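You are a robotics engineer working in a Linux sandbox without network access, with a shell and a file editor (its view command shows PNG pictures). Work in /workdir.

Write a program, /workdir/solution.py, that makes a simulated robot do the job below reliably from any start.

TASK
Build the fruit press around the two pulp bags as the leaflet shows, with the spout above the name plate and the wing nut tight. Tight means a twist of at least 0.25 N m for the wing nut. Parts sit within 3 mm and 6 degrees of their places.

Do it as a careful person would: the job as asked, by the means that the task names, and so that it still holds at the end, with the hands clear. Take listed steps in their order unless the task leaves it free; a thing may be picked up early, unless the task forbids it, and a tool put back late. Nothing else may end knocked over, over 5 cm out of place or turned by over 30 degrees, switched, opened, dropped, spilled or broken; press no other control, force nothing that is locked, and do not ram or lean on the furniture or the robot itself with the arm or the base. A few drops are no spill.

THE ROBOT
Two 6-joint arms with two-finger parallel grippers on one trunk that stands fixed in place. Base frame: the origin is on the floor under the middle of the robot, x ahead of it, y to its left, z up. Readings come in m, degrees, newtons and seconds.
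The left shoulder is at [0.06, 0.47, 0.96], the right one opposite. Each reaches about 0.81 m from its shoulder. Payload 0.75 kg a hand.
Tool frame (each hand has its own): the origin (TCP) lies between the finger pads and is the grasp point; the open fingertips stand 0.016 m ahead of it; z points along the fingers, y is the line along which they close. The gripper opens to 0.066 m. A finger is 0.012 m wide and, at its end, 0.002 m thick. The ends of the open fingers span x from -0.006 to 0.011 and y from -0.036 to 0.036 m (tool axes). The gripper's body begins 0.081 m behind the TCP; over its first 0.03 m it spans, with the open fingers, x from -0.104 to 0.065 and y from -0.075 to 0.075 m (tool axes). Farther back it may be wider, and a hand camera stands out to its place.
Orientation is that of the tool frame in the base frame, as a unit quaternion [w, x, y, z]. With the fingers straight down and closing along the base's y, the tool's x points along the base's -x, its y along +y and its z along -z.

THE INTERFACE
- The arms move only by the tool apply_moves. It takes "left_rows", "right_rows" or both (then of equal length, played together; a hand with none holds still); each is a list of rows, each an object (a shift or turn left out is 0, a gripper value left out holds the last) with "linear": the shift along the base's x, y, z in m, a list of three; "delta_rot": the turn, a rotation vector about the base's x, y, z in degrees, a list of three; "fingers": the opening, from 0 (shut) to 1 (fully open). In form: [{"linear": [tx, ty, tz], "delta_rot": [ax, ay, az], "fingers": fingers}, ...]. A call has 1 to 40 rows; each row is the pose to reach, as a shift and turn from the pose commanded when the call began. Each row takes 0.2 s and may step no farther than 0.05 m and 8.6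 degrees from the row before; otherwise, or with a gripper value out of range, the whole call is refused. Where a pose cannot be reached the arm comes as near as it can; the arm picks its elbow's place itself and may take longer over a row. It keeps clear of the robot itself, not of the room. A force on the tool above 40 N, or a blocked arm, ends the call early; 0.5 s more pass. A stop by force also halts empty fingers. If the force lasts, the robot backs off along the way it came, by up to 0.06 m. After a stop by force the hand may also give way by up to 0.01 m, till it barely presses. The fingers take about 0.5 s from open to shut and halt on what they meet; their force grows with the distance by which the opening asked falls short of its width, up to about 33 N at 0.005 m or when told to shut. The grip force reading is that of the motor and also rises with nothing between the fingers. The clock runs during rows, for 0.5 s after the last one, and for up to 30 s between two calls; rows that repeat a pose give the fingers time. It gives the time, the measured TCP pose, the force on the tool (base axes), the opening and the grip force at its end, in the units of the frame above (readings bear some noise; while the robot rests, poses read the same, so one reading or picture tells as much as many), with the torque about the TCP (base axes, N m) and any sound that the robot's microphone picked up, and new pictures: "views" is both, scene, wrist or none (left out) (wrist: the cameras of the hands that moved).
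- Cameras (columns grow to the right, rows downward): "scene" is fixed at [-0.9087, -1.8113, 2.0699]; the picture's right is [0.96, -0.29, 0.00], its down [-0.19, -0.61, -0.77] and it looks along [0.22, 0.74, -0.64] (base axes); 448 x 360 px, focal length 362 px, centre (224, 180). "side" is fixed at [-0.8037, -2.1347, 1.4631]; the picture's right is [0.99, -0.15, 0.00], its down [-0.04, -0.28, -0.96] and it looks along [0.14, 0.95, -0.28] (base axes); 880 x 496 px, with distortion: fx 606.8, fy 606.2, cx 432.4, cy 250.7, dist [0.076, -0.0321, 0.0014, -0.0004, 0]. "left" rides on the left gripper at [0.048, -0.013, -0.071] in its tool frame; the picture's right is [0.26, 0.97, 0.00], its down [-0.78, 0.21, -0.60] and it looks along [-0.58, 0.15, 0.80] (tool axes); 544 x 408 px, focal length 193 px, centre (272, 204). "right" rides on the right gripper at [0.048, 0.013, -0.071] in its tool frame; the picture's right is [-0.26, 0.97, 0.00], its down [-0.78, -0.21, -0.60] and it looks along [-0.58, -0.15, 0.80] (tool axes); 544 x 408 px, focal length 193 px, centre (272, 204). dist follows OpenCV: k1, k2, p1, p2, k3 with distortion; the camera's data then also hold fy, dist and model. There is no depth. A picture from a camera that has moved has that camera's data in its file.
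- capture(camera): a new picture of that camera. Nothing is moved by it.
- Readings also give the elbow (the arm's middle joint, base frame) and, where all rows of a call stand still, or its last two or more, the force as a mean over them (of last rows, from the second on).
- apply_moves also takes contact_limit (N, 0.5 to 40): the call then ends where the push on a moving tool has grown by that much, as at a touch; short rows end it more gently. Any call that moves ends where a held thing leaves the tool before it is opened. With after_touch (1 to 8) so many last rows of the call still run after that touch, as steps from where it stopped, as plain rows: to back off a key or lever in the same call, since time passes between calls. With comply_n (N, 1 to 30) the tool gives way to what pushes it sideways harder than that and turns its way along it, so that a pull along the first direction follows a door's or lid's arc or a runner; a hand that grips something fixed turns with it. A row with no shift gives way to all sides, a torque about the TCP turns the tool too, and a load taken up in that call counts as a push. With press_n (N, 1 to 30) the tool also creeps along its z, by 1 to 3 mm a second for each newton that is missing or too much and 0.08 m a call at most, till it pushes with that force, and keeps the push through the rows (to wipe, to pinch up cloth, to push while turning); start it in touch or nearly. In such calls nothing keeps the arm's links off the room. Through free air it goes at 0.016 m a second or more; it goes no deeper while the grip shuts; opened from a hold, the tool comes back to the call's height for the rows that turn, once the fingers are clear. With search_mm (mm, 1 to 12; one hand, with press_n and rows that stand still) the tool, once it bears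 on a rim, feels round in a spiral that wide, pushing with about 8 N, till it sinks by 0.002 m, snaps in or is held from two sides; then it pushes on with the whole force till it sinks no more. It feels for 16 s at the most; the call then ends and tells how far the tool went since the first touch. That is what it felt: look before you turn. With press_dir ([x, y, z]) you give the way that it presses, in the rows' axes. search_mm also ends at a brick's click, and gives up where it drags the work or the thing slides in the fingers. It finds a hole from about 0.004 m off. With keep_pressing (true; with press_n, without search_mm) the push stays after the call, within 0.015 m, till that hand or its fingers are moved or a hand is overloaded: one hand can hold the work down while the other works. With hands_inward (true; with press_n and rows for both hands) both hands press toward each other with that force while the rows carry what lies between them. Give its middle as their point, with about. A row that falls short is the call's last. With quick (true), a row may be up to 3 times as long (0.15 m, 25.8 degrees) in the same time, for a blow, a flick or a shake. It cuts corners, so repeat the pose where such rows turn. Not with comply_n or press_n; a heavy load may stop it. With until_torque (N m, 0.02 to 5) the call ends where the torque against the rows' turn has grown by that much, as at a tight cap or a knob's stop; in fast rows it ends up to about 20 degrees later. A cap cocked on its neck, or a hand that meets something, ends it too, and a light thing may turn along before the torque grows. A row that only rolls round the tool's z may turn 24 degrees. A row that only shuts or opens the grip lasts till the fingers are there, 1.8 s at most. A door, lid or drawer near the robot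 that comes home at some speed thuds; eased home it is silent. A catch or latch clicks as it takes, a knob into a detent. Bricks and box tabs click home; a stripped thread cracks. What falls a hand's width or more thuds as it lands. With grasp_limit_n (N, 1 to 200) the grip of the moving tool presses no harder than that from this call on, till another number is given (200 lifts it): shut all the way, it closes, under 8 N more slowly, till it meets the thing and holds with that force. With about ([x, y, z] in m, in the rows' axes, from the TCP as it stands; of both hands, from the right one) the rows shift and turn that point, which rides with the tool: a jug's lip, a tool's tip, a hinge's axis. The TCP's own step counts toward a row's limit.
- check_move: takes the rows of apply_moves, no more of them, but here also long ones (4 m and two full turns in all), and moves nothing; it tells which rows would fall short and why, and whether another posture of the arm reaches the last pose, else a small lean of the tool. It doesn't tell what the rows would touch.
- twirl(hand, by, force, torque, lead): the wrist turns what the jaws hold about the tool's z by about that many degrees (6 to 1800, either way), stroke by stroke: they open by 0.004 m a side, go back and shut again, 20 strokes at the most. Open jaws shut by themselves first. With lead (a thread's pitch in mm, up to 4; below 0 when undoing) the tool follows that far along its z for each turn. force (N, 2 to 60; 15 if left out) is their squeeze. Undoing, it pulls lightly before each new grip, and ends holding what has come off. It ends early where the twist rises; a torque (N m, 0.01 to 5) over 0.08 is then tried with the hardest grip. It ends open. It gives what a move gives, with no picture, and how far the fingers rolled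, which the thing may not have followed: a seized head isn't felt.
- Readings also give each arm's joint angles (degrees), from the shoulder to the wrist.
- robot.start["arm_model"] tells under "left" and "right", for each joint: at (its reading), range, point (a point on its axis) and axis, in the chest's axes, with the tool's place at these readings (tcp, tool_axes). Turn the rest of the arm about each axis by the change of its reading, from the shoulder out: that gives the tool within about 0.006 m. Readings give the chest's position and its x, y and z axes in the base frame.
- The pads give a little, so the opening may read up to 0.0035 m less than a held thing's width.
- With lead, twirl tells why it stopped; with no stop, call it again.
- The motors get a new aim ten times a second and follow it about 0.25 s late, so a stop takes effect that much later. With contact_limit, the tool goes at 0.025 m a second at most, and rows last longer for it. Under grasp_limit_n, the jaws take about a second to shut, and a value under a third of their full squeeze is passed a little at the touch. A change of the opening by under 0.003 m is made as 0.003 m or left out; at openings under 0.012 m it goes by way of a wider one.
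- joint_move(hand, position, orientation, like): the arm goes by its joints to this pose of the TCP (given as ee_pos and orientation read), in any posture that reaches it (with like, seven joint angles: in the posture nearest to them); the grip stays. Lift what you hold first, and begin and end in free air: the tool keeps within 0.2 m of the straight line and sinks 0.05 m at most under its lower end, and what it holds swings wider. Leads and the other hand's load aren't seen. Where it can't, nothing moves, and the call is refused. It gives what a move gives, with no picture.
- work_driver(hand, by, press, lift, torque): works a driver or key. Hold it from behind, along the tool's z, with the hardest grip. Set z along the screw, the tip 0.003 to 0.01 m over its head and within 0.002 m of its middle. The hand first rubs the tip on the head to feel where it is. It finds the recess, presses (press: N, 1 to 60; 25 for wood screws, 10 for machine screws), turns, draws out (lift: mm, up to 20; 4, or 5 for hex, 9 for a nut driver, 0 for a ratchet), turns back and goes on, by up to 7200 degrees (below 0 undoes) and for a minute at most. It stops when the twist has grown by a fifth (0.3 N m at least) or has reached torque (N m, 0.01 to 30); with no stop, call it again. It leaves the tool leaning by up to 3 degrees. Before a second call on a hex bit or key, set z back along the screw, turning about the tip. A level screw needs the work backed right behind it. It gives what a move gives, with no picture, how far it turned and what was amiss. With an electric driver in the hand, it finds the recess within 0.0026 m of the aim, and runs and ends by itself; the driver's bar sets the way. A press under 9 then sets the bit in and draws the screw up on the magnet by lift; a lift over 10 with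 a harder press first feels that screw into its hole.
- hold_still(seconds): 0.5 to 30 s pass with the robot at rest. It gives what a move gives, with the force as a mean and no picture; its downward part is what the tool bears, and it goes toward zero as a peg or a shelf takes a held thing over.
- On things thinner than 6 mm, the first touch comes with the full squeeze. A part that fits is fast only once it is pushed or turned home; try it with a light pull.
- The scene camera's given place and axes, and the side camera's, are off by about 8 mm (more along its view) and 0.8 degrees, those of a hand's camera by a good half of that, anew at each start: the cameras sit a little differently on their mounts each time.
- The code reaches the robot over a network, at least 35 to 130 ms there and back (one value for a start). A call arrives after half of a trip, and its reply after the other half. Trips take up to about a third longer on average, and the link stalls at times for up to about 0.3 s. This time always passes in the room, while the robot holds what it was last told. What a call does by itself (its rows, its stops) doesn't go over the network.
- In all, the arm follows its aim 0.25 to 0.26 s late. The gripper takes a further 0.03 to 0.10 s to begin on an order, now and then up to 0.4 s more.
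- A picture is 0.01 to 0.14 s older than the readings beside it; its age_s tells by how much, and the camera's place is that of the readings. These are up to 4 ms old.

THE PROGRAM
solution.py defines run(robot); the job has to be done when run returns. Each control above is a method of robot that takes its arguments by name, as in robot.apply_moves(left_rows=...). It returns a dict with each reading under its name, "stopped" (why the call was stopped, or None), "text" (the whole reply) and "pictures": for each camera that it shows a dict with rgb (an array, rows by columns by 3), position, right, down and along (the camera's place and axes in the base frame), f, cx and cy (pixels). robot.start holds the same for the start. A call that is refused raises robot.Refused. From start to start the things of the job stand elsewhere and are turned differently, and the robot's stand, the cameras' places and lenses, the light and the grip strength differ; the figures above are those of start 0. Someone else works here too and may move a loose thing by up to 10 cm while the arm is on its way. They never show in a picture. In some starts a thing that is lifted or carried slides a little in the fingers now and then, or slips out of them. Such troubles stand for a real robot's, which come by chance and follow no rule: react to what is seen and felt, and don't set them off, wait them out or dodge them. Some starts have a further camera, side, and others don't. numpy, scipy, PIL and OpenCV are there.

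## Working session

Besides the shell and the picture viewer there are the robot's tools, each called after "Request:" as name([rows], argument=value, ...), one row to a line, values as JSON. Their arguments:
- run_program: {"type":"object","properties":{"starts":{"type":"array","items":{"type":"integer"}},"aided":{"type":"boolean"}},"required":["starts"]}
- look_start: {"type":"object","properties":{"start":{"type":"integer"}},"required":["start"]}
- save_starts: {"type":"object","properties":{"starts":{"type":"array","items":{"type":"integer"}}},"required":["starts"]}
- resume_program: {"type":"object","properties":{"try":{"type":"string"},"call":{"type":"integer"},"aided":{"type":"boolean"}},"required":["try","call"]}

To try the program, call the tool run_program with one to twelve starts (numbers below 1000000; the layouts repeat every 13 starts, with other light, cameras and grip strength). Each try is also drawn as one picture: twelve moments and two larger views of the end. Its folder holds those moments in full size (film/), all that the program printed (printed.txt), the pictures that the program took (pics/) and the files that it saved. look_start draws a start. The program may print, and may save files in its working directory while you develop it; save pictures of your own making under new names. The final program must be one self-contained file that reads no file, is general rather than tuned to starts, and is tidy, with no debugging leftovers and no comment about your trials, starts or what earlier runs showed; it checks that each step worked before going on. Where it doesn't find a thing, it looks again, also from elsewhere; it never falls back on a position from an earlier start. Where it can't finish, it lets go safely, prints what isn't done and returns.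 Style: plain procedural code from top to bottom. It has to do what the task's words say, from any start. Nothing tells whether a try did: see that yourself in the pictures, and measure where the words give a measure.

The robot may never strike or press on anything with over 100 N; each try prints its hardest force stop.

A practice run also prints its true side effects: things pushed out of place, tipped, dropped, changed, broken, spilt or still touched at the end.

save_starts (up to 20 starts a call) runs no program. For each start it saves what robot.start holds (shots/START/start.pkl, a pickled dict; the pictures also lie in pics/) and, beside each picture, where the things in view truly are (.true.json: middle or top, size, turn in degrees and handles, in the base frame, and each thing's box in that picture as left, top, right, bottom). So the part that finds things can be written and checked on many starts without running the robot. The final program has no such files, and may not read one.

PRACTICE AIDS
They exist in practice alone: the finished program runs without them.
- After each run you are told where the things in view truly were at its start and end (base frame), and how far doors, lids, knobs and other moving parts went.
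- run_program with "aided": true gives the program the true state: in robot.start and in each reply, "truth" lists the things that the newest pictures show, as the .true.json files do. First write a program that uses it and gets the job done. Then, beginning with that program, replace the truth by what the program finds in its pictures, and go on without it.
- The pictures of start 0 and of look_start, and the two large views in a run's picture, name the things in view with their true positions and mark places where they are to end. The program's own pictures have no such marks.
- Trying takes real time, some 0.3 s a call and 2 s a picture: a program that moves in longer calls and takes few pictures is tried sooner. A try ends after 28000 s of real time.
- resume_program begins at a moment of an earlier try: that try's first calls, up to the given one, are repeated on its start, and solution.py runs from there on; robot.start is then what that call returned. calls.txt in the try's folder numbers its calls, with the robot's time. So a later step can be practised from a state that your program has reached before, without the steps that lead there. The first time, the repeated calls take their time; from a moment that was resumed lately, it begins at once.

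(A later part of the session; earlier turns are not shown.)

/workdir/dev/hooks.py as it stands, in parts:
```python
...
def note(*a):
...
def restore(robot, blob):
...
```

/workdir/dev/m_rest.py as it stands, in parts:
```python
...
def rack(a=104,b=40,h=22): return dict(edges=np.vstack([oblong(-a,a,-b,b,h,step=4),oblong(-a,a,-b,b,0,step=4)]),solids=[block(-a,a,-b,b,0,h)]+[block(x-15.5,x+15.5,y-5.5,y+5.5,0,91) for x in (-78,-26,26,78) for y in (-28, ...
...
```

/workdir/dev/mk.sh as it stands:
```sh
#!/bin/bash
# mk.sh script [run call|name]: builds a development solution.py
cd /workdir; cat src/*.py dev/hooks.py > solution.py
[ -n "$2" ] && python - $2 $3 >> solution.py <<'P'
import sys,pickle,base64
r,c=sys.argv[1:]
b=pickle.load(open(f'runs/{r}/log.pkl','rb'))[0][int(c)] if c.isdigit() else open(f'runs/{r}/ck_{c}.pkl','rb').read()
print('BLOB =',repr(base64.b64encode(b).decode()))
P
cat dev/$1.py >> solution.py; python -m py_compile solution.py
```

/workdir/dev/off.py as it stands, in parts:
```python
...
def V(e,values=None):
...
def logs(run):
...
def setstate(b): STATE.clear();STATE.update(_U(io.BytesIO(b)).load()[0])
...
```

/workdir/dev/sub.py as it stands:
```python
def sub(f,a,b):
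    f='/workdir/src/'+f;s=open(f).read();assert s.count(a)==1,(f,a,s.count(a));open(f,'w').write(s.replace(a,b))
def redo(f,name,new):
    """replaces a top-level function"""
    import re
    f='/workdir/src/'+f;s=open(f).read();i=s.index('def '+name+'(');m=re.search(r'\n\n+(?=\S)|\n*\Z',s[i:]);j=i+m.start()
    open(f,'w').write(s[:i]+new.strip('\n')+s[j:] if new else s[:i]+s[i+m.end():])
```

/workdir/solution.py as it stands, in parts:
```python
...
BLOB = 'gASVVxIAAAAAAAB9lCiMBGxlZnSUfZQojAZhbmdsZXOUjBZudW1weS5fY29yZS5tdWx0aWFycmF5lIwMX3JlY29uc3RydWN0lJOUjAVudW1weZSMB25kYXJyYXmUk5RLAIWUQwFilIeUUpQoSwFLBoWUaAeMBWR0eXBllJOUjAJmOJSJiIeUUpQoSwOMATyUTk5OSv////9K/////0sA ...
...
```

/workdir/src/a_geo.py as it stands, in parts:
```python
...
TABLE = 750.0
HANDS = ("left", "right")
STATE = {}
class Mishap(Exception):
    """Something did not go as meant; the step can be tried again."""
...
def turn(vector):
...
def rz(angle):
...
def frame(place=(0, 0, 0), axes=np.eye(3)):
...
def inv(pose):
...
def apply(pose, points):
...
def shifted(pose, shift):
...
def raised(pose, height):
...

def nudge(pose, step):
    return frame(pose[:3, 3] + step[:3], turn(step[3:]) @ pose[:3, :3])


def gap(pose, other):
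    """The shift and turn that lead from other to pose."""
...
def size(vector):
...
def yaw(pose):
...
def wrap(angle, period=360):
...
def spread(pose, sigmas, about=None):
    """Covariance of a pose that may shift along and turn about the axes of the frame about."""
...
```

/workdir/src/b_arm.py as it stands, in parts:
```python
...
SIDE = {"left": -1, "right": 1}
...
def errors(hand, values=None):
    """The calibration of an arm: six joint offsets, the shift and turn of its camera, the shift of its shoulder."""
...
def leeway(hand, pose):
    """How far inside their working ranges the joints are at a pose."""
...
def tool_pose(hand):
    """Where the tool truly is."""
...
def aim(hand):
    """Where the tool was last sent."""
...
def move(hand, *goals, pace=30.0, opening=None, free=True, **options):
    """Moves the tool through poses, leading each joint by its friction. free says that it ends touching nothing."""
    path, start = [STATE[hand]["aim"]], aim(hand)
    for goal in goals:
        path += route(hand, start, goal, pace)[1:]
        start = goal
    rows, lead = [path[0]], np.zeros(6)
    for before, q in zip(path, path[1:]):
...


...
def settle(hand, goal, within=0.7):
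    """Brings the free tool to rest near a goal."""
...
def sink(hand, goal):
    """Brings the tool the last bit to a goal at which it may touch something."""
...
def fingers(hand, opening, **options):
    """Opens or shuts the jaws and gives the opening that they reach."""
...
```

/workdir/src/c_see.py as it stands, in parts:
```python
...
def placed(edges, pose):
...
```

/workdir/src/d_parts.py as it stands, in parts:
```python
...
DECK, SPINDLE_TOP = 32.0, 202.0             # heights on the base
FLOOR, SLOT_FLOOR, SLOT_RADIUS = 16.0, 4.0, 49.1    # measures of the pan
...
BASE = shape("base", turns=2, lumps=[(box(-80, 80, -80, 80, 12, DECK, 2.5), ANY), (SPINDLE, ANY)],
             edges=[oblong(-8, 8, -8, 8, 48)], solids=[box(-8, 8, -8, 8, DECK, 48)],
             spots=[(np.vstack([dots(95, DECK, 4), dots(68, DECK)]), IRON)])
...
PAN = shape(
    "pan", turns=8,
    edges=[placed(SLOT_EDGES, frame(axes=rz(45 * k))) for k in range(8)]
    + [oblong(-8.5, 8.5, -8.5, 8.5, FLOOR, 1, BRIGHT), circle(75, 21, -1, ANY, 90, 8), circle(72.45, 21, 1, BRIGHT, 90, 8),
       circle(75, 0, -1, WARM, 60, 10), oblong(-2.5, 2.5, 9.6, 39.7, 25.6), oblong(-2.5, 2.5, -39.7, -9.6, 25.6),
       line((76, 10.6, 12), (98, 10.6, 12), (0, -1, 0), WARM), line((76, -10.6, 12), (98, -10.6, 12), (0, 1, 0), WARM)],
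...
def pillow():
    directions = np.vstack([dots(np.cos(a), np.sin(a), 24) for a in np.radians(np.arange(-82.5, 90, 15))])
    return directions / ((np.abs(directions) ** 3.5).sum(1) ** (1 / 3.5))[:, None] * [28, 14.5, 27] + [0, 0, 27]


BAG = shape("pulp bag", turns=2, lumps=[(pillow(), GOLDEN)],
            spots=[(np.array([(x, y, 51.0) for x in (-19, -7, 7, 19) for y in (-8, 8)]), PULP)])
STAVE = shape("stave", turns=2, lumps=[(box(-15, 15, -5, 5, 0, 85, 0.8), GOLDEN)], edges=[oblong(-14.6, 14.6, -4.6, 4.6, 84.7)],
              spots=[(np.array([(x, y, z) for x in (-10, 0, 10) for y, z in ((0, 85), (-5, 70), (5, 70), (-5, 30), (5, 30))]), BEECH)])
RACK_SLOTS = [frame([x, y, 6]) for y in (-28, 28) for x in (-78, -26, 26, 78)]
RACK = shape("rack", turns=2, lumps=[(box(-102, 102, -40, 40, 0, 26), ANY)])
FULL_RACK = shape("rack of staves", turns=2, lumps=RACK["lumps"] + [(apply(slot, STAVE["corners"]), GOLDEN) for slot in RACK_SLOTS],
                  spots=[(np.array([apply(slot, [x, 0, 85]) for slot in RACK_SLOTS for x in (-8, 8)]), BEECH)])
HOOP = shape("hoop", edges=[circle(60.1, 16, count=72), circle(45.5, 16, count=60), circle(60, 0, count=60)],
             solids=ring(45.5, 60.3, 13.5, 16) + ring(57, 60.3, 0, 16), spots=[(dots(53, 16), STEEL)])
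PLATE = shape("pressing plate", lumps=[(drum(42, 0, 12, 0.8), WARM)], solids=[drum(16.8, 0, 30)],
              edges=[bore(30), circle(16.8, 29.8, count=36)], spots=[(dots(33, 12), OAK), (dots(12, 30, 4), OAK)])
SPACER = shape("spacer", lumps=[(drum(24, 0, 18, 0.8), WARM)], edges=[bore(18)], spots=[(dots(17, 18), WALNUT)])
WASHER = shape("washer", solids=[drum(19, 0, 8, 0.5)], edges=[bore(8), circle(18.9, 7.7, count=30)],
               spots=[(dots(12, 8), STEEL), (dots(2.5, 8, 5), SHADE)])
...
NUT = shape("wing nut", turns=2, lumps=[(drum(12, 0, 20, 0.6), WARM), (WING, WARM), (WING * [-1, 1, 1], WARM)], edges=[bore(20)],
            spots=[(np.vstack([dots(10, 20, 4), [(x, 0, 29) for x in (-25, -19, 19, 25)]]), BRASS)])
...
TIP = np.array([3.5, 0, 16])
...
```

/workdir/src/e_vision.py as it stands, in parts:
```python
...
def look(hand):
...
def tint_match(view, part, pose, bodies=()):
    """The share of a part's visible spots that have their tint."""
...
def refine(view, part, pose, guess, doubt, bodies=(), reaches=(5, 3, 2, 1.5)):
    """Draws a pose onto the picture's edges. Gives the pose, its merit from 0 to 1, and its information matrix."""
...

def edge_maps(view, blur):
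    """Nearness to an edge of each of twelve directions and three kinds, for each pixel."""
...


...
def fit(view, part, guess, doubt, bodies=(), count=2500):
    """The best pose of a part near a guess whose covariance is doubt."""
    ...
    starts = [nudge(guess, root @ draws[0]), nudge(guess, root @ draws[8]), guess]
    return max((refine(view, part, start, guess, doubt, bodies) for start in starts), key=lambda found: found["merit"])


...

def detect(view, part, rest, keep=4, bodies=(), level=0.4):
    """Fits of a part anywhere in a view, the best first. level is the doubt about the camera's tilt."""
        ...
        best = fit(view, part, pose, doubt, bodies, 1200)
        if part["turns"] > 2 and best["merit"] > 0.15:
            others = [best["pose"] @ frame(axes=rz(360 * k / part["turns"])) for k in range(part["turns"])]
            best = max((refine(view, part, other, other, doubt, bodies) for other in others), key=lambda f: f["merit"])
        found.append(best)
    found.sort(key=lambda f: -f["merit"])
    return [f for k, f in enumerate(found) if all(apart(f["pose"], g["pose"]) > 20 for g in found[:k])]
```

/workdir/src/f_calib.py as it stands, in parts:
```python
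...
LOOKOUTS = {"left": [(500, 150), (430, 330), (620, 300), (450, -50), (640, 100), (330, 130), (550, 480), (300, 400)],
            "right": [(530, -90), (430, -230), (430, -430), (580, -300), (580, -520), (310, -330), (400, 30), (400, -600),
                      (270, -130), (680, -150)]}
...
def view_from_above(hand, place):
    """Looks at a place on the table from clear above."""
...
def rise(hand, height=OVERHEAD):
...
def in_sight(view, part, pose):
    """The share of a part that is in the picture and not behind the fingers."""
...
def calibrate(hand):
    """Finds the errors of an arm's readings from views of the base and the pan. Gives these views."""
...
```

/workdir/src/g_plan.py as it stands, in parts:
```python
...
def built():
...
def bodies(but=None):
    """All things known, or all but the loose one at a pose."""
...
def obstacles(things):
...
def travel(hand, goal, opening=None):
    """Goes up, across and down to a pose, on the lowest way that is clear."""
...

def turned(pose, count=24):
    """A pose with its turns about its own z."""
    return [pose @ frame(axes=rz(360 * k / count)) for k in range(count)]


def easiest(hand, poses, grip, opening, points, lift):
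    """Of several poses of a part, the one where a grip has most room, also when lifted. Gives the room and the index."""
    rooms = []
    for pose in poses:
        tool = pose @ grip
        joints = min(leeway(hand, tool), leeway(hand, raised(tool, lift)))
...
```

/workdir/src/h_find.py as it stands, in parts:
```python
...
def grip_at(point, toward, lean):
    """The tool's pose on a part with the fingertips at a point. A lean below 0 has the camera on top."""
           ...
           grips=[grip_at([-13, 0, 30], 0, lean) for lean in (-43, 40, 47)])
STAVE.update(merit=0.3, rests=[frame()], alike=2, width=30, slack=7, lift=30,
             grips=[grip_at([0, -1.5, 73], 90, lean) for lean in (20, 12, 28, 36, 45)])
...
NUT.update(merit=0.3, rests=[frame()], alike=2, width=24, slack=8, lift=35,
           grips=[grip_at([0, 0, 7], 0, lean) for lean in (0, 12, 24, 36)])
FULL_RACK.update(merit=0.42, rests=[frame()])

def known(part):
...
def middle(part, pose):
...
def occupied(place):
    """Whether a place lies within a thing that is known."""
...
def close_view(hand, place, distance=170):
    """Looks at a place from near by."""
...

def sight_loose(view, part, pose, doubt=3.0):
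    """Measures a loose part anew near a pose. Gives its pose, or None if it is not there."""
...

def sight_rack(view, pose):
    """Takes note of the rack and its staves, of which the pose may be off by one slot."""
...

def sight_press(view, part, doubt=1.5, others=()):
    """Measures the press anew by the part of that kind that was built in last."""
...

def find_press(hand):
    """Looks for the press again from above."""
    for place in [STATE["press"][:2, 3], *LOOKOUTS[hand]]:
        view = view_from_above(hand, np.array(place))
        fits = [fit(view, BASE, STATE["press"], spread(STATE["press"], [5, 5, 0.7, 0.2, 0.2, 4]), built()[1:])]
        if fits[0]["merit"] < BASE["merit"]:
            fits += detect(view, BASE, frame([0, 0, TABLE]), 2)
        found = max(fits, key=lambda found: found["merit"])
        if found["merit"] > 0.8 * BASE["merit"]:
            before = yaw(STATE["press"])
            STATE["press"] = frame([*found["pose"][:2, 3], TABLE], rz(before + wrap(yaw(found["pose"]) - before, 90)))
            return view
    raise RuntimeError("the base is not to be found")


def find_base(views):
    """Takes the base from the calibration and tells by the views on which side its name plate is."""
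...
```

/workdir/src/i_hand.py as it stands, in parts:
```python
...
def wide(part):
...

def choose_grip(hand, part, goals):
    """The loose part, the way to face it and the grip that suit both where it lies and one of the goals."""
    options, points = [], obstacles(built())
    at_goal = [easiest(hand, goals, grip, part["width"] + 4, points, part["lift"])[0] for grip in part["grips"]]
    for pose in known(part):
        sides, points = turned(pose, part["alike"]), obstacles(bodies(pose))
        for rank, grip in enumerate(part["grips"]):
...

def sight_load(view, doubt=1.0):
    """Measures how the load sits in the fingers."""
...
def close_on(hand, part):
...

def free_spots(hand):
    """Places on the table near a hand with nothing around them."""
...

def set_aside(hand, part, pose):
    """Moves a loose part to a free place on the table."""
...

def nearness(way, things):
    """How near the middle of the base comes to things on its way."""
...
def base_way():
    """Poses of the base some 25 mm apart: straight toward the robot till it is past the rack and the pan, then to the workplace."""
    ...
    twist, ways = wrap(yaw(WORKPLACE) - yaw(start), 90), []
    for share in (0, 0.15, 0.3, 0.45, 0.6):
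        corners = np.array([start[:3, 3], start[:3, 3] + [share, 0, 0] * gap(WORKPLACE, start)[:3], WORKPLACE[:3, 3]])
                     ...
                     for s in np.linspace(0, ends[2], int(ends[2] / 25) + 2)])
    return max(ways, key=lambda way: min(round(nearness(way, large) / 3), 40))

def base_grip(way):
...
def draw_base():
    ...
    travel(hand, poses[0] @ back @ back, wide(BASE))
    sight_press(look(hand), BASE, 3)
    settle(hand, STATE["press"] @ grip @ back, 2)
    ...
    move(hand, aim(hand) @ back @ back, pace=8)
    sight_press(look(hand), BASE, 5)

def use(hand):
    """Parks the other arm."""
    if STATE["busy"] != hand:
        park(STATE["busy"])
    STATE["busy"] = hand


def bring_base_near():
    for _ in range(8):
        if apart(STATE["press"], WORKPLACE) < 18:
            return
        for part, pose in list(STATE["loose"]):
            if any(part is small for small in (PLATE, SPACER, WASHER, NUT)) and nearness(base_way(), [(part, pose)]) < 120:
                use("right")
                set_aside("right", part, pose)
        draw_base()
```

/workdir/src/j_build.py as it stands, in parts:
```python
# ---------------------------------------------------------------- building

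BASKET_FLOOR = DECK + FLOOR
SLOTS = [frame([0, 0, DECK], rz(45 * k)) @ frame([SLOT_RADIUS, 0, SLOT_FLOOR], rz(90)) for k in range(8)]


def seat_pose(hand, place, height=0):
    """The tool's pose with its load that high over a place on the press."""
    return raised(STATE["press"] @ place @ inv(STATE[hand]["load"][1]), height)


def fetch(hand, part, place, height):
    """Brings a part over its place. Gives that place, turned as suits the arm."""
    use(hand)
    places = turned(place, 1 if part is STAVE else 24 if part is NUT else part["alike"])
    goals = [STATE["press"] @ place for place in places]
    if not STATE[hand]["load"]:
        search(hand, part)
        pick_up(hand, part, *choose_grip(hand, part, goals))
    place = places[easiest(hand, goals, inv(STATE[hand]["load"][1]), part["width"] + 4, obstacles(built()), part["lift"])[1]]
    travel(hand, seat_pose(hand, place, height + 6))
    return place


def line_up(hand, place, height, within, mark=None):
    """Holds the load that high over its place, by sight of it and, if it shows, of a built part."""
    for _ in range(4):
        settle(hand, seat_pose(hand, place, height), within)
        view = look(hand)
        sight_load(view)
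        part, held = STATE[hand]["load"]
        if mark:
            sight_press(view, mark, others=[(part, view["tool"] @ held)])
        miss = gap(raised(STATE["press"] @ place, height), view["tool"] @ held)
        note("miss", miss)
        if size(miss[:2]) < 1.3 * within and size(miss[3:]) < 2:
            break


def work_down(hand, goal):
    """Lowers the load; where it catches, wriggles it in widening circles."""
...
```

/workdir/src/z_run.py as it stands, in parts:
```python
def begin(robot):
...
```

```bash
cd /workdir/dev && python - <<'P'
from sub import *
sub('d_parts.py','return directions / ((np.abs(directions) ** 3.5).sum(1) ** (1 / 3.5))[:, None] * [28, 14.5, 27] + [0, 0, 27]','return directions / np.linalg.norm(directions, 4, axis=1)[:, None] * [28.5, 14, 27] + [0, 0, 27]')
sub('e_vision.py','''        if part["turns"] > 2 and best["merit"] > 0.15:
            others = [best["pose"] @ frame(axes=rz(360 * k / part["turns"])) for k in range(part["turns"])]
            best = max((refine(view, part, other, other, doubt, bodies) for other in others), key=lambda f: f["merit"])
        found.append(best)
''','''        found.append(best_turn(view, part, best, doubt, bodies))
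''')
sub('e_vision.py','def detect(','''def best_turn(view, part, found, doubt, bodies):
    """Of the turns of a fit that look nearly alike, the one that fits best."""
    if part["turns"] <= 2 or found["merit"] < 0.15:
        return found
    return best_of(refine(view, part, pose, pose, doubt, bodies) for pose in turned(found["pose"], part["turns"]))


def detect(''')
sub('e_vision.py','return max((refine(view, part, start, guess, doubt, bodies) for start in starts), key=lambda found: found["merit"])','return best_of(refine(view, part, start, guess, doubt, bodies) for start in starts)')
sub('e_vision.py','def edge_maps(','''def best_of(fits):
    return max(fits, key=lambda found: found["merit"])


def edge_maps(''')
redo('g_plan.py','turned','')
sub('a_geo.py','def nudge(','''def turned(pose, count=24):
    """A pose with its turns about its own z."""
    return [pose @ frame(axes=rz(360 * k / count)) for k in range(count)]


def nudge(''')
sub('b_arm.py','''    for goal in goals:
        path += route''','''    for goal in goals:
        if leeway(hand, goal) < min(-5, leeway(hand, start) - 1):
            raise Mishap("a place is out of reach")
        path += route''')
sub('h_find.py','STAVE.update(merit=0.3, rests=[frame()],','STAVE.update(merit=0.4, rests=[frame([0, 0, 6]), frame(), frame([0, 0, 5], turn([90, 0, 0]))],')
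sub('h_find.py','grips=[grip_at([0, 0, 7], 0, lean) for lean in (0, 12, 24, 36)])\nFULL','grips=[grip_at([-TIP[0], 0, 5], 0, lean) for lean in (0, 20, 45)])\nFULL')
redo('h_find.py','sight_loose','''
def sight_loose(view, part, pose):
    """Measures a loose part anew near a pose. Gives its pose, or None if it is not there."""
    forget(pose)
    doubt = spread(pose, [3, 3, 0.7, 0.3, 0.3, 3 if part["turns"] else 0.1])
    found = best_turn(view, part, fit(view, part, pose, doubt, bodies()), doubt, bodies())
    if found["merit"] < part["merit"]:
        return None
    STATE["loose"].append((part, found["pose"]))
    return found["pose"]
''')
redo('h_find.py','forget','''
def forget(*poses):
    STATE["loose"] = [thing for thing in STATE["loose"] if all(thing[1] is not pose for pose in poses)]
''')
redo('h_find.py','sight_rack','''
def sight_rack(view):
    """Takes note of the rack and the staves in it. A first fit may be off by one slot."""
    for found in detect(view, FULL_RACK, frame([0, 0, TABLE]), 2, built())[:1]:
        poses = [found["pose"] @ frame([shift, 0, 0]) for shift in (-52, 0, 52)]
        found = best_of(fit(view, FULL_RACK, pose, spread(pose, [2, 2, 0.7, 0.3, 0.3, 1]), built(), 500) for pose in poses)
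        if found["merit"] > FULL_RACK["merit"] and in_sight(view, FULL_RACK, found["pose"]) > 0.9:
            forget(*known(RACK))
            staves = [found["pose"] @ slot for slot in RACK_SLOTS]
            STATE["loose"] += [(RACK, found["pose"])] + [(STAVE, pose) for pose in staves if tint_match(view, STAVE, pose) > 0.4]
''')
sub('h_find.py','FULL_RACK.update(merit=0.42, rests=[frame()])','FULL_RACK.update(merit=0.5)')
redo('h_find.py','search','''
def search(hand, *wanted, singly=False):
    """Looks over the table, first below the hand, till the wanted parts are known. singly counts staves without their rack."""
    def missing(part):
        return len(known(part)) < sum(other is part for other in wanted)

    for place in [aim(hand)[:2, 3]] * singly + LOOKOUTS[hand]:
        if not any(map(missing, wanted)):
            return
        view = view_from_above(hand, np.array(place))
        if missing(STAVE):
            sight_rack(view)
        for part in {part["name"]: part for part in wanted if missing(part) and (singly or part is not STAVE)}.values():
            fits = [found for rest in part["rests"] for found in detect(view, part, raised(rest, TABLE), 4, built())]
            for found in sorted(fits, key=lambda found: -found["merit"]):
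                pose = found["pose"]
                if not missing(part) or found["merit"] < 0.8 * part["merit"] or occupied(middle(part, pose)):
                    continue
                if found["merit"] > 1.3 * part["merit"]:
                    STATE["loose"].append((part, pose))
                else:
                    sight_loose(close_view(hand, middle(part, pose)), part, pose)
''')
redo('h_find.py','sight_press','''
def whole_press():
    """What is built so far as one part, with the edges of its firm pieces."""
    edges = [placed(part["edges"], place) for part, place in STATE["built"] if part is BASE or part is PAN or part is HOOP]
    return dict(BASE, edges=np.vstack(edges), solids=[planes @ inv(place) for part, place in STATE["built"] for planes in part["solids"]],
                spots=[(apply(place, points), tint) for part, place in STATE["built"][:2] for points, tint in part["spots"]])


def sight_press(view, doubt=1.5):
    """Measures the place of the press anew."""
    load, press = STATE[view["hand"]]["load"], STATE["press"]
    found = fit(view, dict(whole_press(), spots=()), press, spread(press, [doubt, doubt, 0.7, 0.2, 0.2, 0.7 * doubt]),
                [(load[0], view["tool"] @ load[1])] if load else [])
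    if found["sharpness"] < 0.4:
        raise Mishap("the press is not where it was")
    STATE["press"] = frame(found["pose"][:3, 3], rz(yaw(found["pose"])))
''')
redo('h_find.py','find_press','''
def find_press(hand):
    """Looks for the press again from above."""
    for place in [STATE["press"][:2, 3], *LOOKOUTS[hand]]:
        view, press = view_from_above(hand, np.array(place)), whole_press()
        found = fit(view, press, STATE["press"], spread(STATE["press"], [5, 5, 0.7, 0.2, 0.2, 4]))
        if found["sharpness"] < 0.55:
            found = best_of([found] + detect(view, dict(press, turns=4), frame([0, 0, TABLE]), 2))
        if found["sharpness"] > 0.5 and found["merit"] > 0.3:
            before = yaw(STATE["press"])
            STATE["press"] = frame([*found["pose"][:2, 3], TABLE], rz(before + wrap(yaw(found["pose"]) - before, 90)))
            return
    raise RuntimeError("the press is not to be found")
''')
sub('i_hand.py','def choose_grip(hand, part, goals):\n    """The loose part, the way to face it and the grip that suit both where it lies and one of the goals."""','def choose_grip(hand, part, poses, goals):\n    """The one of the loose parts at poses, the way to face it and the grip that suit both there and at one of the goals."""')
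sub('i_hand.py','    for pose in known(part):\n        sides','    for pose in poses:\n        sides')
redo('i_hand.py','sight_load','''
def sight_load(view):
    """Measures how the load sits in the fingers. It counts as having slid only where that fits clearly better."""
    arm = STATE[view["hand"]]
    part, held = arm["load"]
    pose = view["tool"] @ held
    firm, slid = [fit(view, part, pose, spread(pose, sigmas, view["tool"] @ frame(TIP)), built())
                  for sigmas in ([1.2, 0.5, 1, 0.7, 1.2, 0.7], [5, 0.5, 5, 1, 12, 1])]
    found = slid if slid["merit"] > 1.2 * firm["merit"] + 0.02 else firm
    if found["merit"] < 0.5 * part["merit"]:
        raise Mishap(f"the {part['name']} is not seen in the fingers")
    arm["load"] = part, inv(view["tool"]) @ found["pose"]
''')
redo('i_hand.py','pick_up','''
def pick_up(hand, part, poses, goals):
    """Takes one of the loose parts at poses, in a grip that will do at one of the goals."""
    expected, grip = choose_grip(hand, part, poses, goals)
    hover = apply(expected, part["corners"])[:, 2].max() + 18 - apply(expected @ grip, TIP)[2]
    travel(hand, raised(expected @ grip, hover), wide(part))
    pose = sight_loose(look(hand), part, expected)
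    if pose is None or size(gap(pose, expected)) > 20:
        forget(*[other for other in known(part) if other is not pose])
        raise Mishap(f"the {part['name']} is not where it was")
    settle(hand, raised(pose @ grip, hover - 10), 1.5)
    forget(pose)
    sink(hand, pose @ grip)
    close_on(hand, part)
    held = inv(tool_pose(hand)) @ pose
    STATE[hand]["load"] = part, frame([held[0, 3], inv(grip)[1, 3], held[2, 3]], inv(grip)[:3, :3])
    move(hand, raised(aim(hand), 40), pace=6)
    sight_load(look(hand))
''')
redo('i_hand.py','let_go','''
def let_go(hand, slack):
    """Opens the jaws by slack on each side and draws them off. Gives the pose at which the load was left."""
    part, held = STATE[hand]["load"]
    pose, STATE[hand]["load"] = tool_pose(hand) @ held, None
    fingers(hand, part["width"] + 2 * slack)
    move(hand, aim(hand) @ frame([0, 0, -8]), raised(aim(hand) @ frame([0, 0, -15]), 22), pace=5)
    return pose
''')
redo('i_hand.py','free_spots','''
def free_spot(hand):
    """The turns of a place on the table near a hand with nothing around it."""
    points = obstacles(bodies())[:, :2]
    spots = [(x, -SIDE[hand] * y) for x in (270, 300, 330, 380) for y in (range(320, 520, 20) if hand == "right" else range(100, 340, 20))]
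    return turned(frame([*max(spots, key=lambda spot: np.linalg.norm(points - spot, axis=1).min()), TABLE]))


def put_down(hand):
    """Stands the load upright on a free place on the table."""
    part, held = STATE[hand]["load"]
    spots = free_spot(hand)
    seat = spots[easiest(hand, spots, inv(held), wide(part), obstacles(bodies()), 40)[1]] @ inv(held)
    travel(hand, raised(seat, 15))
    sink(hand, seat)
    STATE["loose"].append((part, let_go(hand, part["slack"])))
''')
redo('i_hand.py','set_aside','')
redo('i_hand.py','nearness','''
def margins(way, things):
    """How far the edge of the base stays from things at each pose of its way."""
    points = obstacles(things)
    return np.array([np.abs(apply(inv(base), points)[:, :2]).max(1).min() - 80 for base in way])
''')
sub('i_hand.py','for share in (0, 0.15, 0.3, 0.45, 0.6):','for share in (0, 0.15, 0.3, 0.45, 0.6, 0.75):')
sub('i_hand.py','return max(ways, key=lambda way: min(round(nearness(way, large) / 3), 40))','return min(ways, key=lambda way: round(sum((32 - margins(way, [thing])).clip(0).sum() for thing in large) / 8))')
sub('i_hand.py','sight_press(look(hand), BASE, 3)','sight_press(look(hand), 3)')
sub('i_hand.py','sight_press(look(hand), BASE, 5)','sight_press(look(hand), 5)')
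sub('i_hand.py','''and nearness(base_way(), [(part, pose)]) < 120:
                use("right")
                set_aside("right", part, pose)''','''and margins(base_way(), [(part, pose)]).min() < 30:
                use("right")
                pick_up("right", part, [pose], free_spot("right"))
                put_down("right")''')
sub('i_hand.py','''def bring_base_near():
    for _ in range(8):
''','''def bring_base_near():
    if STATE["right"]["load"]:
        put_down("right")
    for hand, wanted in (("left", (PAN, BAG, BAG, HOOP)), ("right", (SPACER, SPACER, WASHER, NUT, PLATE, STAVE))):
        use(hand)
        search(hand, *wanted)
    for _ in range(8):
''')
open('/workdir/src/j_build.py','w').write('''

# ---------------------------------------------------------------- building

SLOTS = [frame([0, 0, DECK], rz(45 * k)) @ frame([SLOT_RADIUS, 0, SLOT_FLOOR], rz(90)) for k in (5, 6, 4, 7, 3, 0, 2, 1)]
ASIDE = 1.2 * np.array([(0, 0, 0), (0, 1, 0), (0, -1, 0), (1, 0, 0), (-1, 0, 0)])
PITCH, TIGHT = 3.0, 0.4


def seat_pose(hand, place, height=0):
    """The tool's pose with its load that high over a place on the press."""
    return raised(STATE["press"] @ place @ inv(STATE[hand]["load"][1]), height)


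def fetch(hand, part, places, height):
    """Brings a part over the one of its places that suits the arm best, and gives that place."""
    use(hand)
    goals = [STATE["press"] @ place for place in places]
    if not STATE[hand]["load"]:
        search(hand, part, singly=True)
        if not known(part):
            raise Mishap(f"the {part['name']} is not to be found")
        pick_up(hand, part, known(part), goals)
    room, index = easiest(hand, goals, inv(STATE[hand]["load"][1]), part["width"] + 4, obstacles(built()), part["lift"])
    note("room", room)
    if room < -4:
        put_down(hand)
        raise Mishap(f"the {part['name']} needs another grip")
    travel(hand, seat_pose(hand, places[index], height + 6))
    return places[index]


def line_up(hand, place, height):
    """Holds the load that high over its place, by sight of it and of the press."""
    within = 0.5 if STATE[hand]["load"][0] is STAVE else 0.8
    for _ in range(4):
        settle(hand, seat_pose(hand, place, height), within)
        view = look(hand)
        sight_load(view)
        sight_press(view)
        miss = gap(raised(STATE["press"] @ place, height), view["tool"] @ STATE[hand]["load"][1])
        note("miss", miss)
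        if size(miss[:2]) < 1.4 * within and size(miss[2:]) < 2.5:
            break


def work_down(hand, place, height):
    """Lowers the load to a height over its place. Where it catches, lifts it and tries a little aside."""
    start = aim(hand)
    for aside in ASIDE @ (STATE["press"] @ place)[:3, :3].T:
        if aside.any():
            settle(hand, shifted(start, aside))
        goal = shifted(seat_pose(hand, place, height), aside)
        sink(hand, goal)
        miss = gap(tool_pose(hand), goal)
        note("down", height, miss)
        if miss[2] < 2.5 and size(miss) < 7:
            return
    raise Mishap(f"the {STATE[hand]['load'][0]['name']} does not go down")


def sits(view, part, place):
    """Whether a view shows a part at its place. If it lies near by instead, it counts as loose."""
    goal = STATE["press"] @ place
    found = fit(view, part, goal, spread(goal, [1.5, 1.5, 1.5, 1.5, 1.5, 2 if part["turns"] else 0.01]), built())
    miss = gap(found["pose"], goal)
    note("SITS", part["name"], found["merit"], miss)
    return True


def mount(hand, part, place, *stages):
    """Builds a part in. Each stage is a height at which it is lined up and the heights to which it is then lowered."""
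    place = fetch(hand, part, turned(place, 1 if part is STAVE else part["alike"]), stages[0][0])
    for height, *depths in stages:
        line_up(hand, place, height)
        for depth in depths:
            work_down(hand, place, depth)
    let_go(hand, 3.5)
    if not sits(look(hand), part, place):
        raise Mishap(f"the {part['name']} does not sit at its place")
    STATE["built"].append((part, place))


def thread_on(part, level):
    """Slides a part down the spindle to a level on the press."""
    over = SPINDLE_TOP - level + 5
    mount("right", part, frame([0, 0, level]), (over, over - 13, 0))


def back_off():
    hand = STATE["busy"]
    arm = STATE[hand]
    if arm["load"] and fingers(hand, 0) < arm["load"][0]["width"] - 4:
        arm["load"] = None
    if not arm["load"]:
        fingers(hand, arm["opening"] + 6)
    rise(hand, aim(hand)[2, 3] + 25)
    if not arm["load"]:
        find_press(hand)


def persist(step, *arguments):
    """Does a step, trying again after a mishap."""
    for attempt in range(TRIES):
        try:
            if attempt:
                back_off()
            return step(*arguments)
        except Mishap as mishap:
            trouble = str(mishap)
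            note("MISHAP", trouble)
    raise RuntimeError(trouble)


TRIES = 3
STEPS = [("base", bring_base_near),
         ("pan", mount, "left", PAN, frame([0, 0, DECK]), (SPINDLE_TOP - DECK + 6, SPINDLE_TOP - DECK - 8), (21, 9, 0)),
         *[("pulp bag", mount, "left", BAG, frame([x, 0, DECK + FLOOR], rz(90)), (13, 0)) for x in (-22.5, 22.5)],
         *[("stave", mount, "right", STAVE, slot, (16, 6, 0)) for slot in SLOTS],
         ("hoop", mount, "left", HOOP, frame([0, 0, 107.5]), (18, 6)),
         *[(part["name"], thread_on, part, level) for part, level in ((PLATE, 102), (SPACER, 132), (SPACER, 150), (WASHER, 168))]]
''')
P
cat > s5.py <<'P'
def main(robot):
    if "BLOB" in globals():
        restore(robot, BLOB)
    else:
        begin(robot)
        views = []
        for hand in HANDS:
            use(hand); views += calibrate(hand); note(hand, errors(hand), STATE["misfit"])
        find_base(views)
        STATE["step"] = 0
    for k in range(STATE["step"], len(STEPS)):
        STATE["step"] = k; note("STEP", k, STEPS[k][0], STATE["reply"]["time"])
        persist(*STEPS[k][1:])
    STATE["step"] = len(STEPS)
P
cat > nt.sh <<'P'
#!/bin/bash
# nt.sh run pattern : filtered notes
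sed 's/  */ /g; s/\[ /[/g; s/\. / /g' /workdir/runs/$1/notes.txt | grep -E "$2" | cut -c1-${3:-130}
P
chmod +x nt.sh; ./mk.sh s5
```

```text
(no output)
```

```bash
cd /workdir/dev && cat > k4.py <<'P'
from off import *
import off
_f=off.fit
def f2(*a,**k):
    r=_f(*a,**k);print('  ',a[1]['name'],round(r['merit'],2),round(r['sharpness'],2),gap(r['pose'],a[2]).round(1),r['pose'][:3,3].round(1));return r
off.fit=f2
for run,ids in (('014_start0',(1,5,8,9,11,12,17)),('015_start0',(3,8,17,45,52,55))):
    W=views(run);S,L=logs(run)
    for i in ids:
        e=W[i];v=V(e);setstate(S[e['call']]);print(run,i,e['who'],end='');t=time.time()
        try: sight_press(v)
        except Mishap as m: print(m)
for s in (0,3,5,8):
    setstate(open(f'../runs/009_start{s}/ck_seen.pkl','rb').read());w=base_way()
    print([tuple(b[:2,3].astype(int).tolist()) for b in w[::2]],[(p['name'],int(margins(w,[(p,X)]).min())) for p,X in STATE['loose']],len(base_grip(w)[1]),len(w))
P
python k4.py
```

```text
Traceback (most recent call last):
  File "/workdir/dev/k4.py", line 10, in <module>
    e=W[i];v=V(e);setstate(S[e['call']]);print(run,i,e['who'],end='');t=time.time()
             ~^^^
  File "/workdir/dev/off.py", line 19, in V
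    return make_view(e['hand'],e['pic'],e['angles'],e['opening'])
  File "/workdir/src/e_vision.py", line 30, in make_view
    view = orient({"hand": hand, "angles": angles, "opening": opening, "image": image, "focal": picture["f"],
  File "/workdir/src/e_vision.py", line 18, in orient
    view["camera"] = view["tool"] @ mount(view["hand"])
                                    ~~~~~^^^^^^^^^^^^^^
TypeError: mount() missing 2 required positional arguments: 'part' and 'place'
```

```bash
cd /workdir/dev && sed -i 's/\bmount(/build_in(/; s/, mount,/, build_in,/' ../src/j_build.py && grep -c build_in ../src/j_build.py && python k4.py
```

```text
6
014_start0 1 draw_base   base 0.55 0.78 [-0.  -0.   0.   0.  -0.1 -0. ] [480.2 -32.3 750.5]
014_start0 5 draw_base   base 0.58 0.82 [ 0.  -0.  -0.   0.  -0.1  0. ] [ 347.2 -131.1  749.5]
014_start0 8 line_up   base 0.0 0.0 [0. 0. 0. 0. 0. 0.] [ 347.1 -131.1  749.5]
the press is not where it was
014_start0 9 line_up   base 0.53 0.75 [ 0.3  0.5 -0.1 -0.1 -0.   0.3] [ 348.7 -126.2  749.2]
014_start0 11 line_up   base 0.55 0.77 [ 0.   0.1  0.  -0.  -0.  -0. ] [ 349.  -125.5  749.3]
014_start0 12 leave   base 0.59 0.84 [-1.1 -2.6  0.5  0.1 -0.1 -0.2] [ 347.9 -128.2  749.9]
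014_start0 17 line_up   base 0.62 0.88 [ 0.1 -0.1  0.  -0.1 -0.2 -0. ] [ 347.9 -128.1  750. ]
015_start0 3 line_up   base 0.53 0.75 [-0.  -0.1 -0.  -0.1 -0.  -0.4] [ 347.2 -130.5  750.7]
015_start0 8 line_up   base 0.52 0.74 [ 0.  -0.1 -0.  -0.1 -0.2 -0.5] [ 347.3 -130.8  751.1]
015_start0 17 view_from_above   base 0.45 0.64 [ 0.4 -0.6  0.5 -0.1 -0.1  0.7] [ 347.3 -132.   750.5]
015_start0 45 line_up   base 0.46 0.66 [ 0.3  0.3 -0.4 -0.1 -0.2  0.1] [ 347.1 -131.5  750.8]
015_start0 52 line_up   base 0.44 0.62 [ 0.3 -0.  -0.4 -0.   0.   0.4] [ 347.1 -129.2  750.6]
015_start0 55 leave   base 0.47 0.66 [ 0.3 -0.   0.2  0.2  0.2 -0.1] [ 347.1 -129.1  750.7]
[(546, 24), (499, 24), (452, 23), (424, -15), (396, -53), (368, -91), (340, -130)] [('pan', 28), ('rack', 33), ('stave', 40), ('stave', 76), ('stave', 107), ('stave', 137), ('stave', 49), ('stave', 94), ('stave', 132), ('stave', 158), ('spacer', 6), ('spacer', -22), ('washer', -30), ('wing nut', 54), ('pressing plate', 124)] 13 13
[(558, -189), (512, -189), (468, -180), (425, -163), (382, -146), (340, -130)] [('pan', 32), ('rack', 39), ('stave', 50), ('stave', 102), ('stave', 154), ('stave', 204), ('stave', 48), ('stave', 100), ('stave', 152), ('stave', 202), ('spacer', -27), ('spacer', 52), ('washer', 100), ('pressing plate', 272), ('wing nut', 258)] 11 11
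[(519, -74), (474, -88), (429, -102), (384, -116), (340, -130)] [('pan', 20), ('spacer', -34), ('spacer', -78), ('washer', 66), ('pressing plate', 217), ('wing nut', 224), ('rack', 47), ('stave', 54), ('stave', 84), ('stave', 119), ('stave', 152), ('stave', 80), ('stave', 105), ('stave', 139), ('stave', 171)] 9 9
[(493, -70), (449, -87), (405, -104), (361, -121)] [('pan', 16), ('spacer', 2), ('spacer', 74), ('washer', 145), ('wing nut', 78), ('pressing plate', 218), ('rack', 38), ('stave', 45), ('stave', 81), ('stave', 123), ('stave', 152), ('stave', 67), ('stave', 101), ('stave', 141), ('stave', 173)] 8 8
```

```bash
cd /workdir/dev && python - <<'P'
from sub import *
sub('j_build.py','''    use(hand)
    goals =''','''    if STATE["busy"] != hand:
        use(hand)
        find_press(hand)
    goals =''')
sub('j_build.py','''        sight_press(view)
''','''        if part is not PAN:     # the pan hides the base
            sight_press(view)
''')
sub('j_build.py','''    within = 0.5 if STATE[hand]["load"][0] is STAVE else 0.8''','''    part = STATE[hand]["load"][0]
    within = 0.5 if part is STAVE else 0.8''')
P
./mk.sh s5
```

```text
(no output)
```

Request:
run_program(starts=[0,3,5,8])

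```text
start 0: the program ran to its end; ended at 603 s after 220 calls; force stops 0; side effects: none; picture: runs/016_start0/film.png
truly, at the start (base frame, m): press base middle [0.547, 0.023, 0.851], turned -88.0 degrees; juice pan middle [0.541, 0.205, 0.763], turned -86.0 degrees; pulp bag middle [0.634, 0.364, 0.781], turned -2.0 degrees; pulp bag middle [0.636, 0.424, 0.781], turned -2.0 degrees; basket stave middle [0.557, -0.141, 0.798], turned -71.0 degrees; basket stave middle [0.574, -0.19, 0.798], turned -71.0 degrees; basket stave middle [0.591, -0.239, 0.798], turned -71.0 degrees; basket stave middle [0.607, -0.288, 0.798], turned -71.0 degrees; basket stave middle [0.611, -0.123, 0.798], turned -71.0 degrees; basket stave middle [0.627, -0.172, 0.798], turned -71.0 degrees; basket stave middle [0.644, -0.221, 0.798], turned -71.0 degrees; basket stave middle [0.66, -0.271, 0.798], turned -71.0 degrees; basket hoop middle [0.46, 0.425, 0.758], turned -72.0 degrees; pressing plate middle [0.496, -0.42, 0.765], turned -75.0 degrees; spacer block middle [0.484, -0.102, 0.759], turned -88.0 degrees; spacer block middle [0.484, -0.171, 0.759], turned -106.0 degrees
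truly, at the end (base frame, m): press base middle [0.343, -0.127, 0.851], turned -104.0 degrees; juice pan middle [0.541, 0.205, 0.763], turned -86.0 degrees; pulp bag middle [0.634, 0.364, 0.781], turned -2.0 degrees; pulp bag middle [0.636, 0.424, 0.781], turned -2.0 degrees; basket stave middle [0.557, -0.141, 0.798], turned -71.0 degrees; basket stave middle [0.574, -0.19, 0.798], turned -71.0 degrees; basket stave middle [0.591, -0.239, 0.798], turned -71.0 degrees; basket stave middle [0.607, -0.288, 0.798], turned -71.0 degrees; basket stave middle [0.611, -0.123, 0.798], turned -71.0 degrees; basket stave middle [0.627, -0.172, 0.798], turned -71.0 degrees; basket stave middle [0.644, -0.221, 0.798], turned -71.0 degrees; basket stave middle [0.66, -0.271, 0.798], turned -71.0 degrees; basket hoop middle [0.46, 0.425, 0.758], turned -72.0 degrees; pressing plate middle [0.496, -0.42, 0.765], turned -75.0 degrees; spacer block middle [0.252, -0.364, 0.759], turned -156.0 degrees; spacer block middle [0.271, -0.499, 0.759], turned -162.0 degrees
RuntimeError: a place is out of reach

start 3: the program ran to its end; ended at 412 s after 141 calls; force stops 0; side effects: press base is still touched; picture: runs/016_start3/film.png
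truly, at the start (base frame, m): press base middle [0.561, -0.191, 0.851], turned -86.0 degrees; juice pan middle [0.506, 0.014, 0.763], turned -88.0 degrees; pulp bag middle [0.711, 0.178, 0.781], turned 14.0 degrees; pulp bag middle [0.696, 0.236, 0.781], turned 14.0 degrees; basket stave middle [0.564, -0.336, 0.798], turned -89.0 degrees; basket stave middle [0.565, -0.388, 0.798], turned -89.0 degrees; basket stave middle [0.566, -0.44, 0.798], turned -89.0 degrees; basket stave middle [0.567, -0.492, 0.798], turned -89.0 degrees; basket stave middle [0.62, -0.335, 0.798], turned -89.0 degrees; basket stave middle [0.621, -0.387, 0.798], turned -89.0 degrees; basket stave middle [0.622, -0.439, 0.798], turned -89.0 degrees; basket stave middle [0.623, -0.491, 0.798], turned -89.0 degrees; basket hoop middle [0.419, 0.235, 0.758], turned -88.0 degrees; pressing plate middle [0.537, -0.585, 0.765], turned -79.0 degrees; spacer block middle [0.402, -0.247, 0.759], turned -91.0 degrees; spacer block middle [0.49, -0.349, 0.759], turned -91.0 degrees
truly, at the end (base frame, m): press base middle [0.492, -0.203, 0.851], turned -100.0 degrees; juice pan middle [0.506, 0.014, 0.763], turned -88.0 degrees; pulp bag middle [0.711, 0.178, 0.781], turned 14.0 degrees; pulp bag middle [0.696, 0.236, 0.781], turned 14.0 degrees; basket stave middle [0.564, -0.336, 0.798], turned -89.0 degrees; basket stave middle [0.565, -0.388, 0.798], turned -89.0 degrees; basket stave middle [0.566, -0.44, 0.798], turned -89.0 degrees; basket stave middle [0.567, -0.492, 0.798], turned -89.0 degrees; basket stave middle [0.62, -0.335, 0.798], turned -89.0 degrees; basket stave middle [0.621, -0.387, 0.798], turned -89.0 degrees; basket stave middle [0.622, -0.439, 0.798], turned -89.0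 degrees; basket stave middle [0.623, -0.491, 0.798], turned -89.0 degrees; basket hoop middle [0.419, 0.235, 0.758], turned -88.0 degrees; pressing plate middle [0.537, -0.585, 0.765], turned -79.0 degrees; spacer block middle [0.276, -0.319, 0.759], turned -91.0 degrees; spacer block middle [0.49, -0.349, 0.759], turned -91.0 degrees
RuntimeError: stopped in row 7 (right hand): the held thing left the tool; the commanded pose is now the measured one

start 5: the program ran to its end; ended at 428 s after 148 calls; force stops 0; side effects: none; picture: runs/016_start5/film.png
truly, at the start (base frame, m): press base middle [0.523, -0.067, 0.851], turned -84.0 degrees; juice pan middle [0.545, 0.111, 0.763], turned -90.0 degrees; pulp bag middle [0.648, 0.262, 0.781], turned 6.0 degrees; pulp bag middle [0.642, 0.321, 0.781], turned 6.0 degrees; basket stave middle [0.591, -0.237, 0.798], turned -97.0 degrees; basket stave middle [0.585, -0.288, 0.798], turned -97.0 degrees; basket stave middle [0.578, -0.34, 0.798], turned -97.0 degrees; basket stave middle [0.572, -0.392, 0.798], turned -97.0 degrees; basket stave middle [0.647, -0.244, 0.798], turned -97.0 degrees; basket stave middle [0.64, -0.295, 0.798], turned -97.0 degrees; basket stave middle [0.634, -0.347, 0.798], turned -97.0 degrees; basket stave middle [0.628, -0.398, 0.798], turned -97.0 degrees; basket hoop middle [0.48, 0.294, 0.758], turned -67.0 degrees; pressing plate middle [0.532, -0.521, 0.765], turned -66.0 degrees; spacer block middle [0.384, -0.112, 0.759], turned -69.0 degrees; spacer block middle [0.38, -0.203, 0.759], turned -86.0 degrees
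truly, at the end (base frame, m): press base middle [0.357, -0.126, 0.851], turned -105.0 degrees; juice pan middle [0.545, 0.111, 0.763], turned -90.0 degrees; pulp bag middle [0.648, 0.262, 0.781], turned 6.0 degrees; pulp bag middle [0.642, 0.321, 0.781], turned 6.0 degrees; basket stave middle [0.591, -0.237, 0.798], turned -97.0 degrees; basket stave middle [0.585, -0.288, 0.798], turned -97.0 degrees; basket stave middle [0.578, -0.34, 0.798], turned -97.0 degrees; basket stave middle [0.572, -0.392, 0.798], turned -97.0 degrees; basket stave middle [0.647, -0.244, 0.798], turned -97.0 degrees; basket stave middle [0.64, -0.295, 0.798], turned -97.0 degrees; basket stave middle [0.634, -0.347, 0.798], turned -97.0 degrees; basket stave middle [0.628, -0.398, 0.798], turned -97.0 degrees; basket hoop middle [0.48, 0.294, 0.758], turned -67.0 degrees; pressing plate middle [0.532, -0.521, 0.765], turned -66.0 degrees; spacer block middle [0.308, -0.493, 0.759], turned -100.0 degrees; spacer block middle [0.278, -0.394, 0.759], turned -117.0 degrees
RuntimeError: a place is out of reach

start 8: the program ran to its end; ended at 367 s after 124 calls; force stops 0; side effects: none; picture: runs/016_start8/film.png
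truly, at the start (base frame, m): press base middle [0.498, -0.068, 0.851], turned -72.0 degrees; juice pan middle [0.528, 0.125, 0.763], turned -90.0 degrees; pulp bag middle [0.639, 0.257, 0.781], turned 1.0 degrees; pulp bag middle [0.638, 0.317, 0.781], turned 1.0 degrees; basket stave middle [0.575, -0.22, 0.798], turned -85.0 degrees; basket stave middle [0.579, -0.272, 0.798], turned -85.0 degrees; basket stave middle [0.584, -0.324, 0.798], turned -85.0 degrees; basket stave middle [0.588, -0.376, 0.798], turned -85.0 degrees; basket stave middle [0.631, -0.216, 0.798], turned -85.0 degrees; basket stave middle [0.635, -0.267, 0.798], turned -85.0 degrees; basket stave middle [0.639, -0.319, 0.798], turned -85.0 degrees; basket stave middle [0.644, -0.371, 0.798], turned -85.0 degrees; basket hoop middle [0.489, 0.331, 0.758], turned -55.0 degrees; pressing plate middle [0.526, -0.523, 0.765], turned -87.0 degrees; spacer block middle [0.455, -0.228, 0.759], turned -83.0 degrees; spacer block middle [0.488, -0.319, 0.759], turned -84.0 degrees
truly, at the end (base frame, m): press base middle [0.471, -0.089, 0.851], turned -79.0 degrees; juice pan middle [0.528, 0.125, 0.763], turned -90.0 degrees; pulp bag middle [0.639, 0.257, 0.781], turned 1.0 degrees; pulp bag middle [0.638, 0.317, 0.781], turned 1.0 degrees; basket stave middle [0.575, -0.22, 0.798], turned -85.0 degrees; basket stave middle [0.579, -0.272, 0.798], turned -85.0 degrees; basket stave middle [0.584, -0.324, 0.798], turned -85.0 degrees; basket stave middle [0.588, -0.376, 0.798], turned -85.0 degrees; basket stave middle [0.631, -0.216, 0.798], turned -85.0 degrees; basket stave middle [0.635, -0.267, 0.798], turned -85.0 degrees; basket stave middle [0.639, -0.319, 0.798], turned -85.0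 degrees; basket stave middle [0.644, -0.371, 0.798], turned -85.0 degrees; basket hoop middle [0.489, 0.331, 0.758], turned -55.0 degrees; pressing plate middle [0.526, -0.523, 0.765], turned -87.0 degrees; spacer block middle [0.281, -0.498, 0.759], turned -4.0 degrees; spacer block middle [0.488, -0.319, 0.759], turned -84.0 degrees
RuntimeError: stopped in row 7 (right hand): the held thing left the tool; the commanded pose is now the measured one
```

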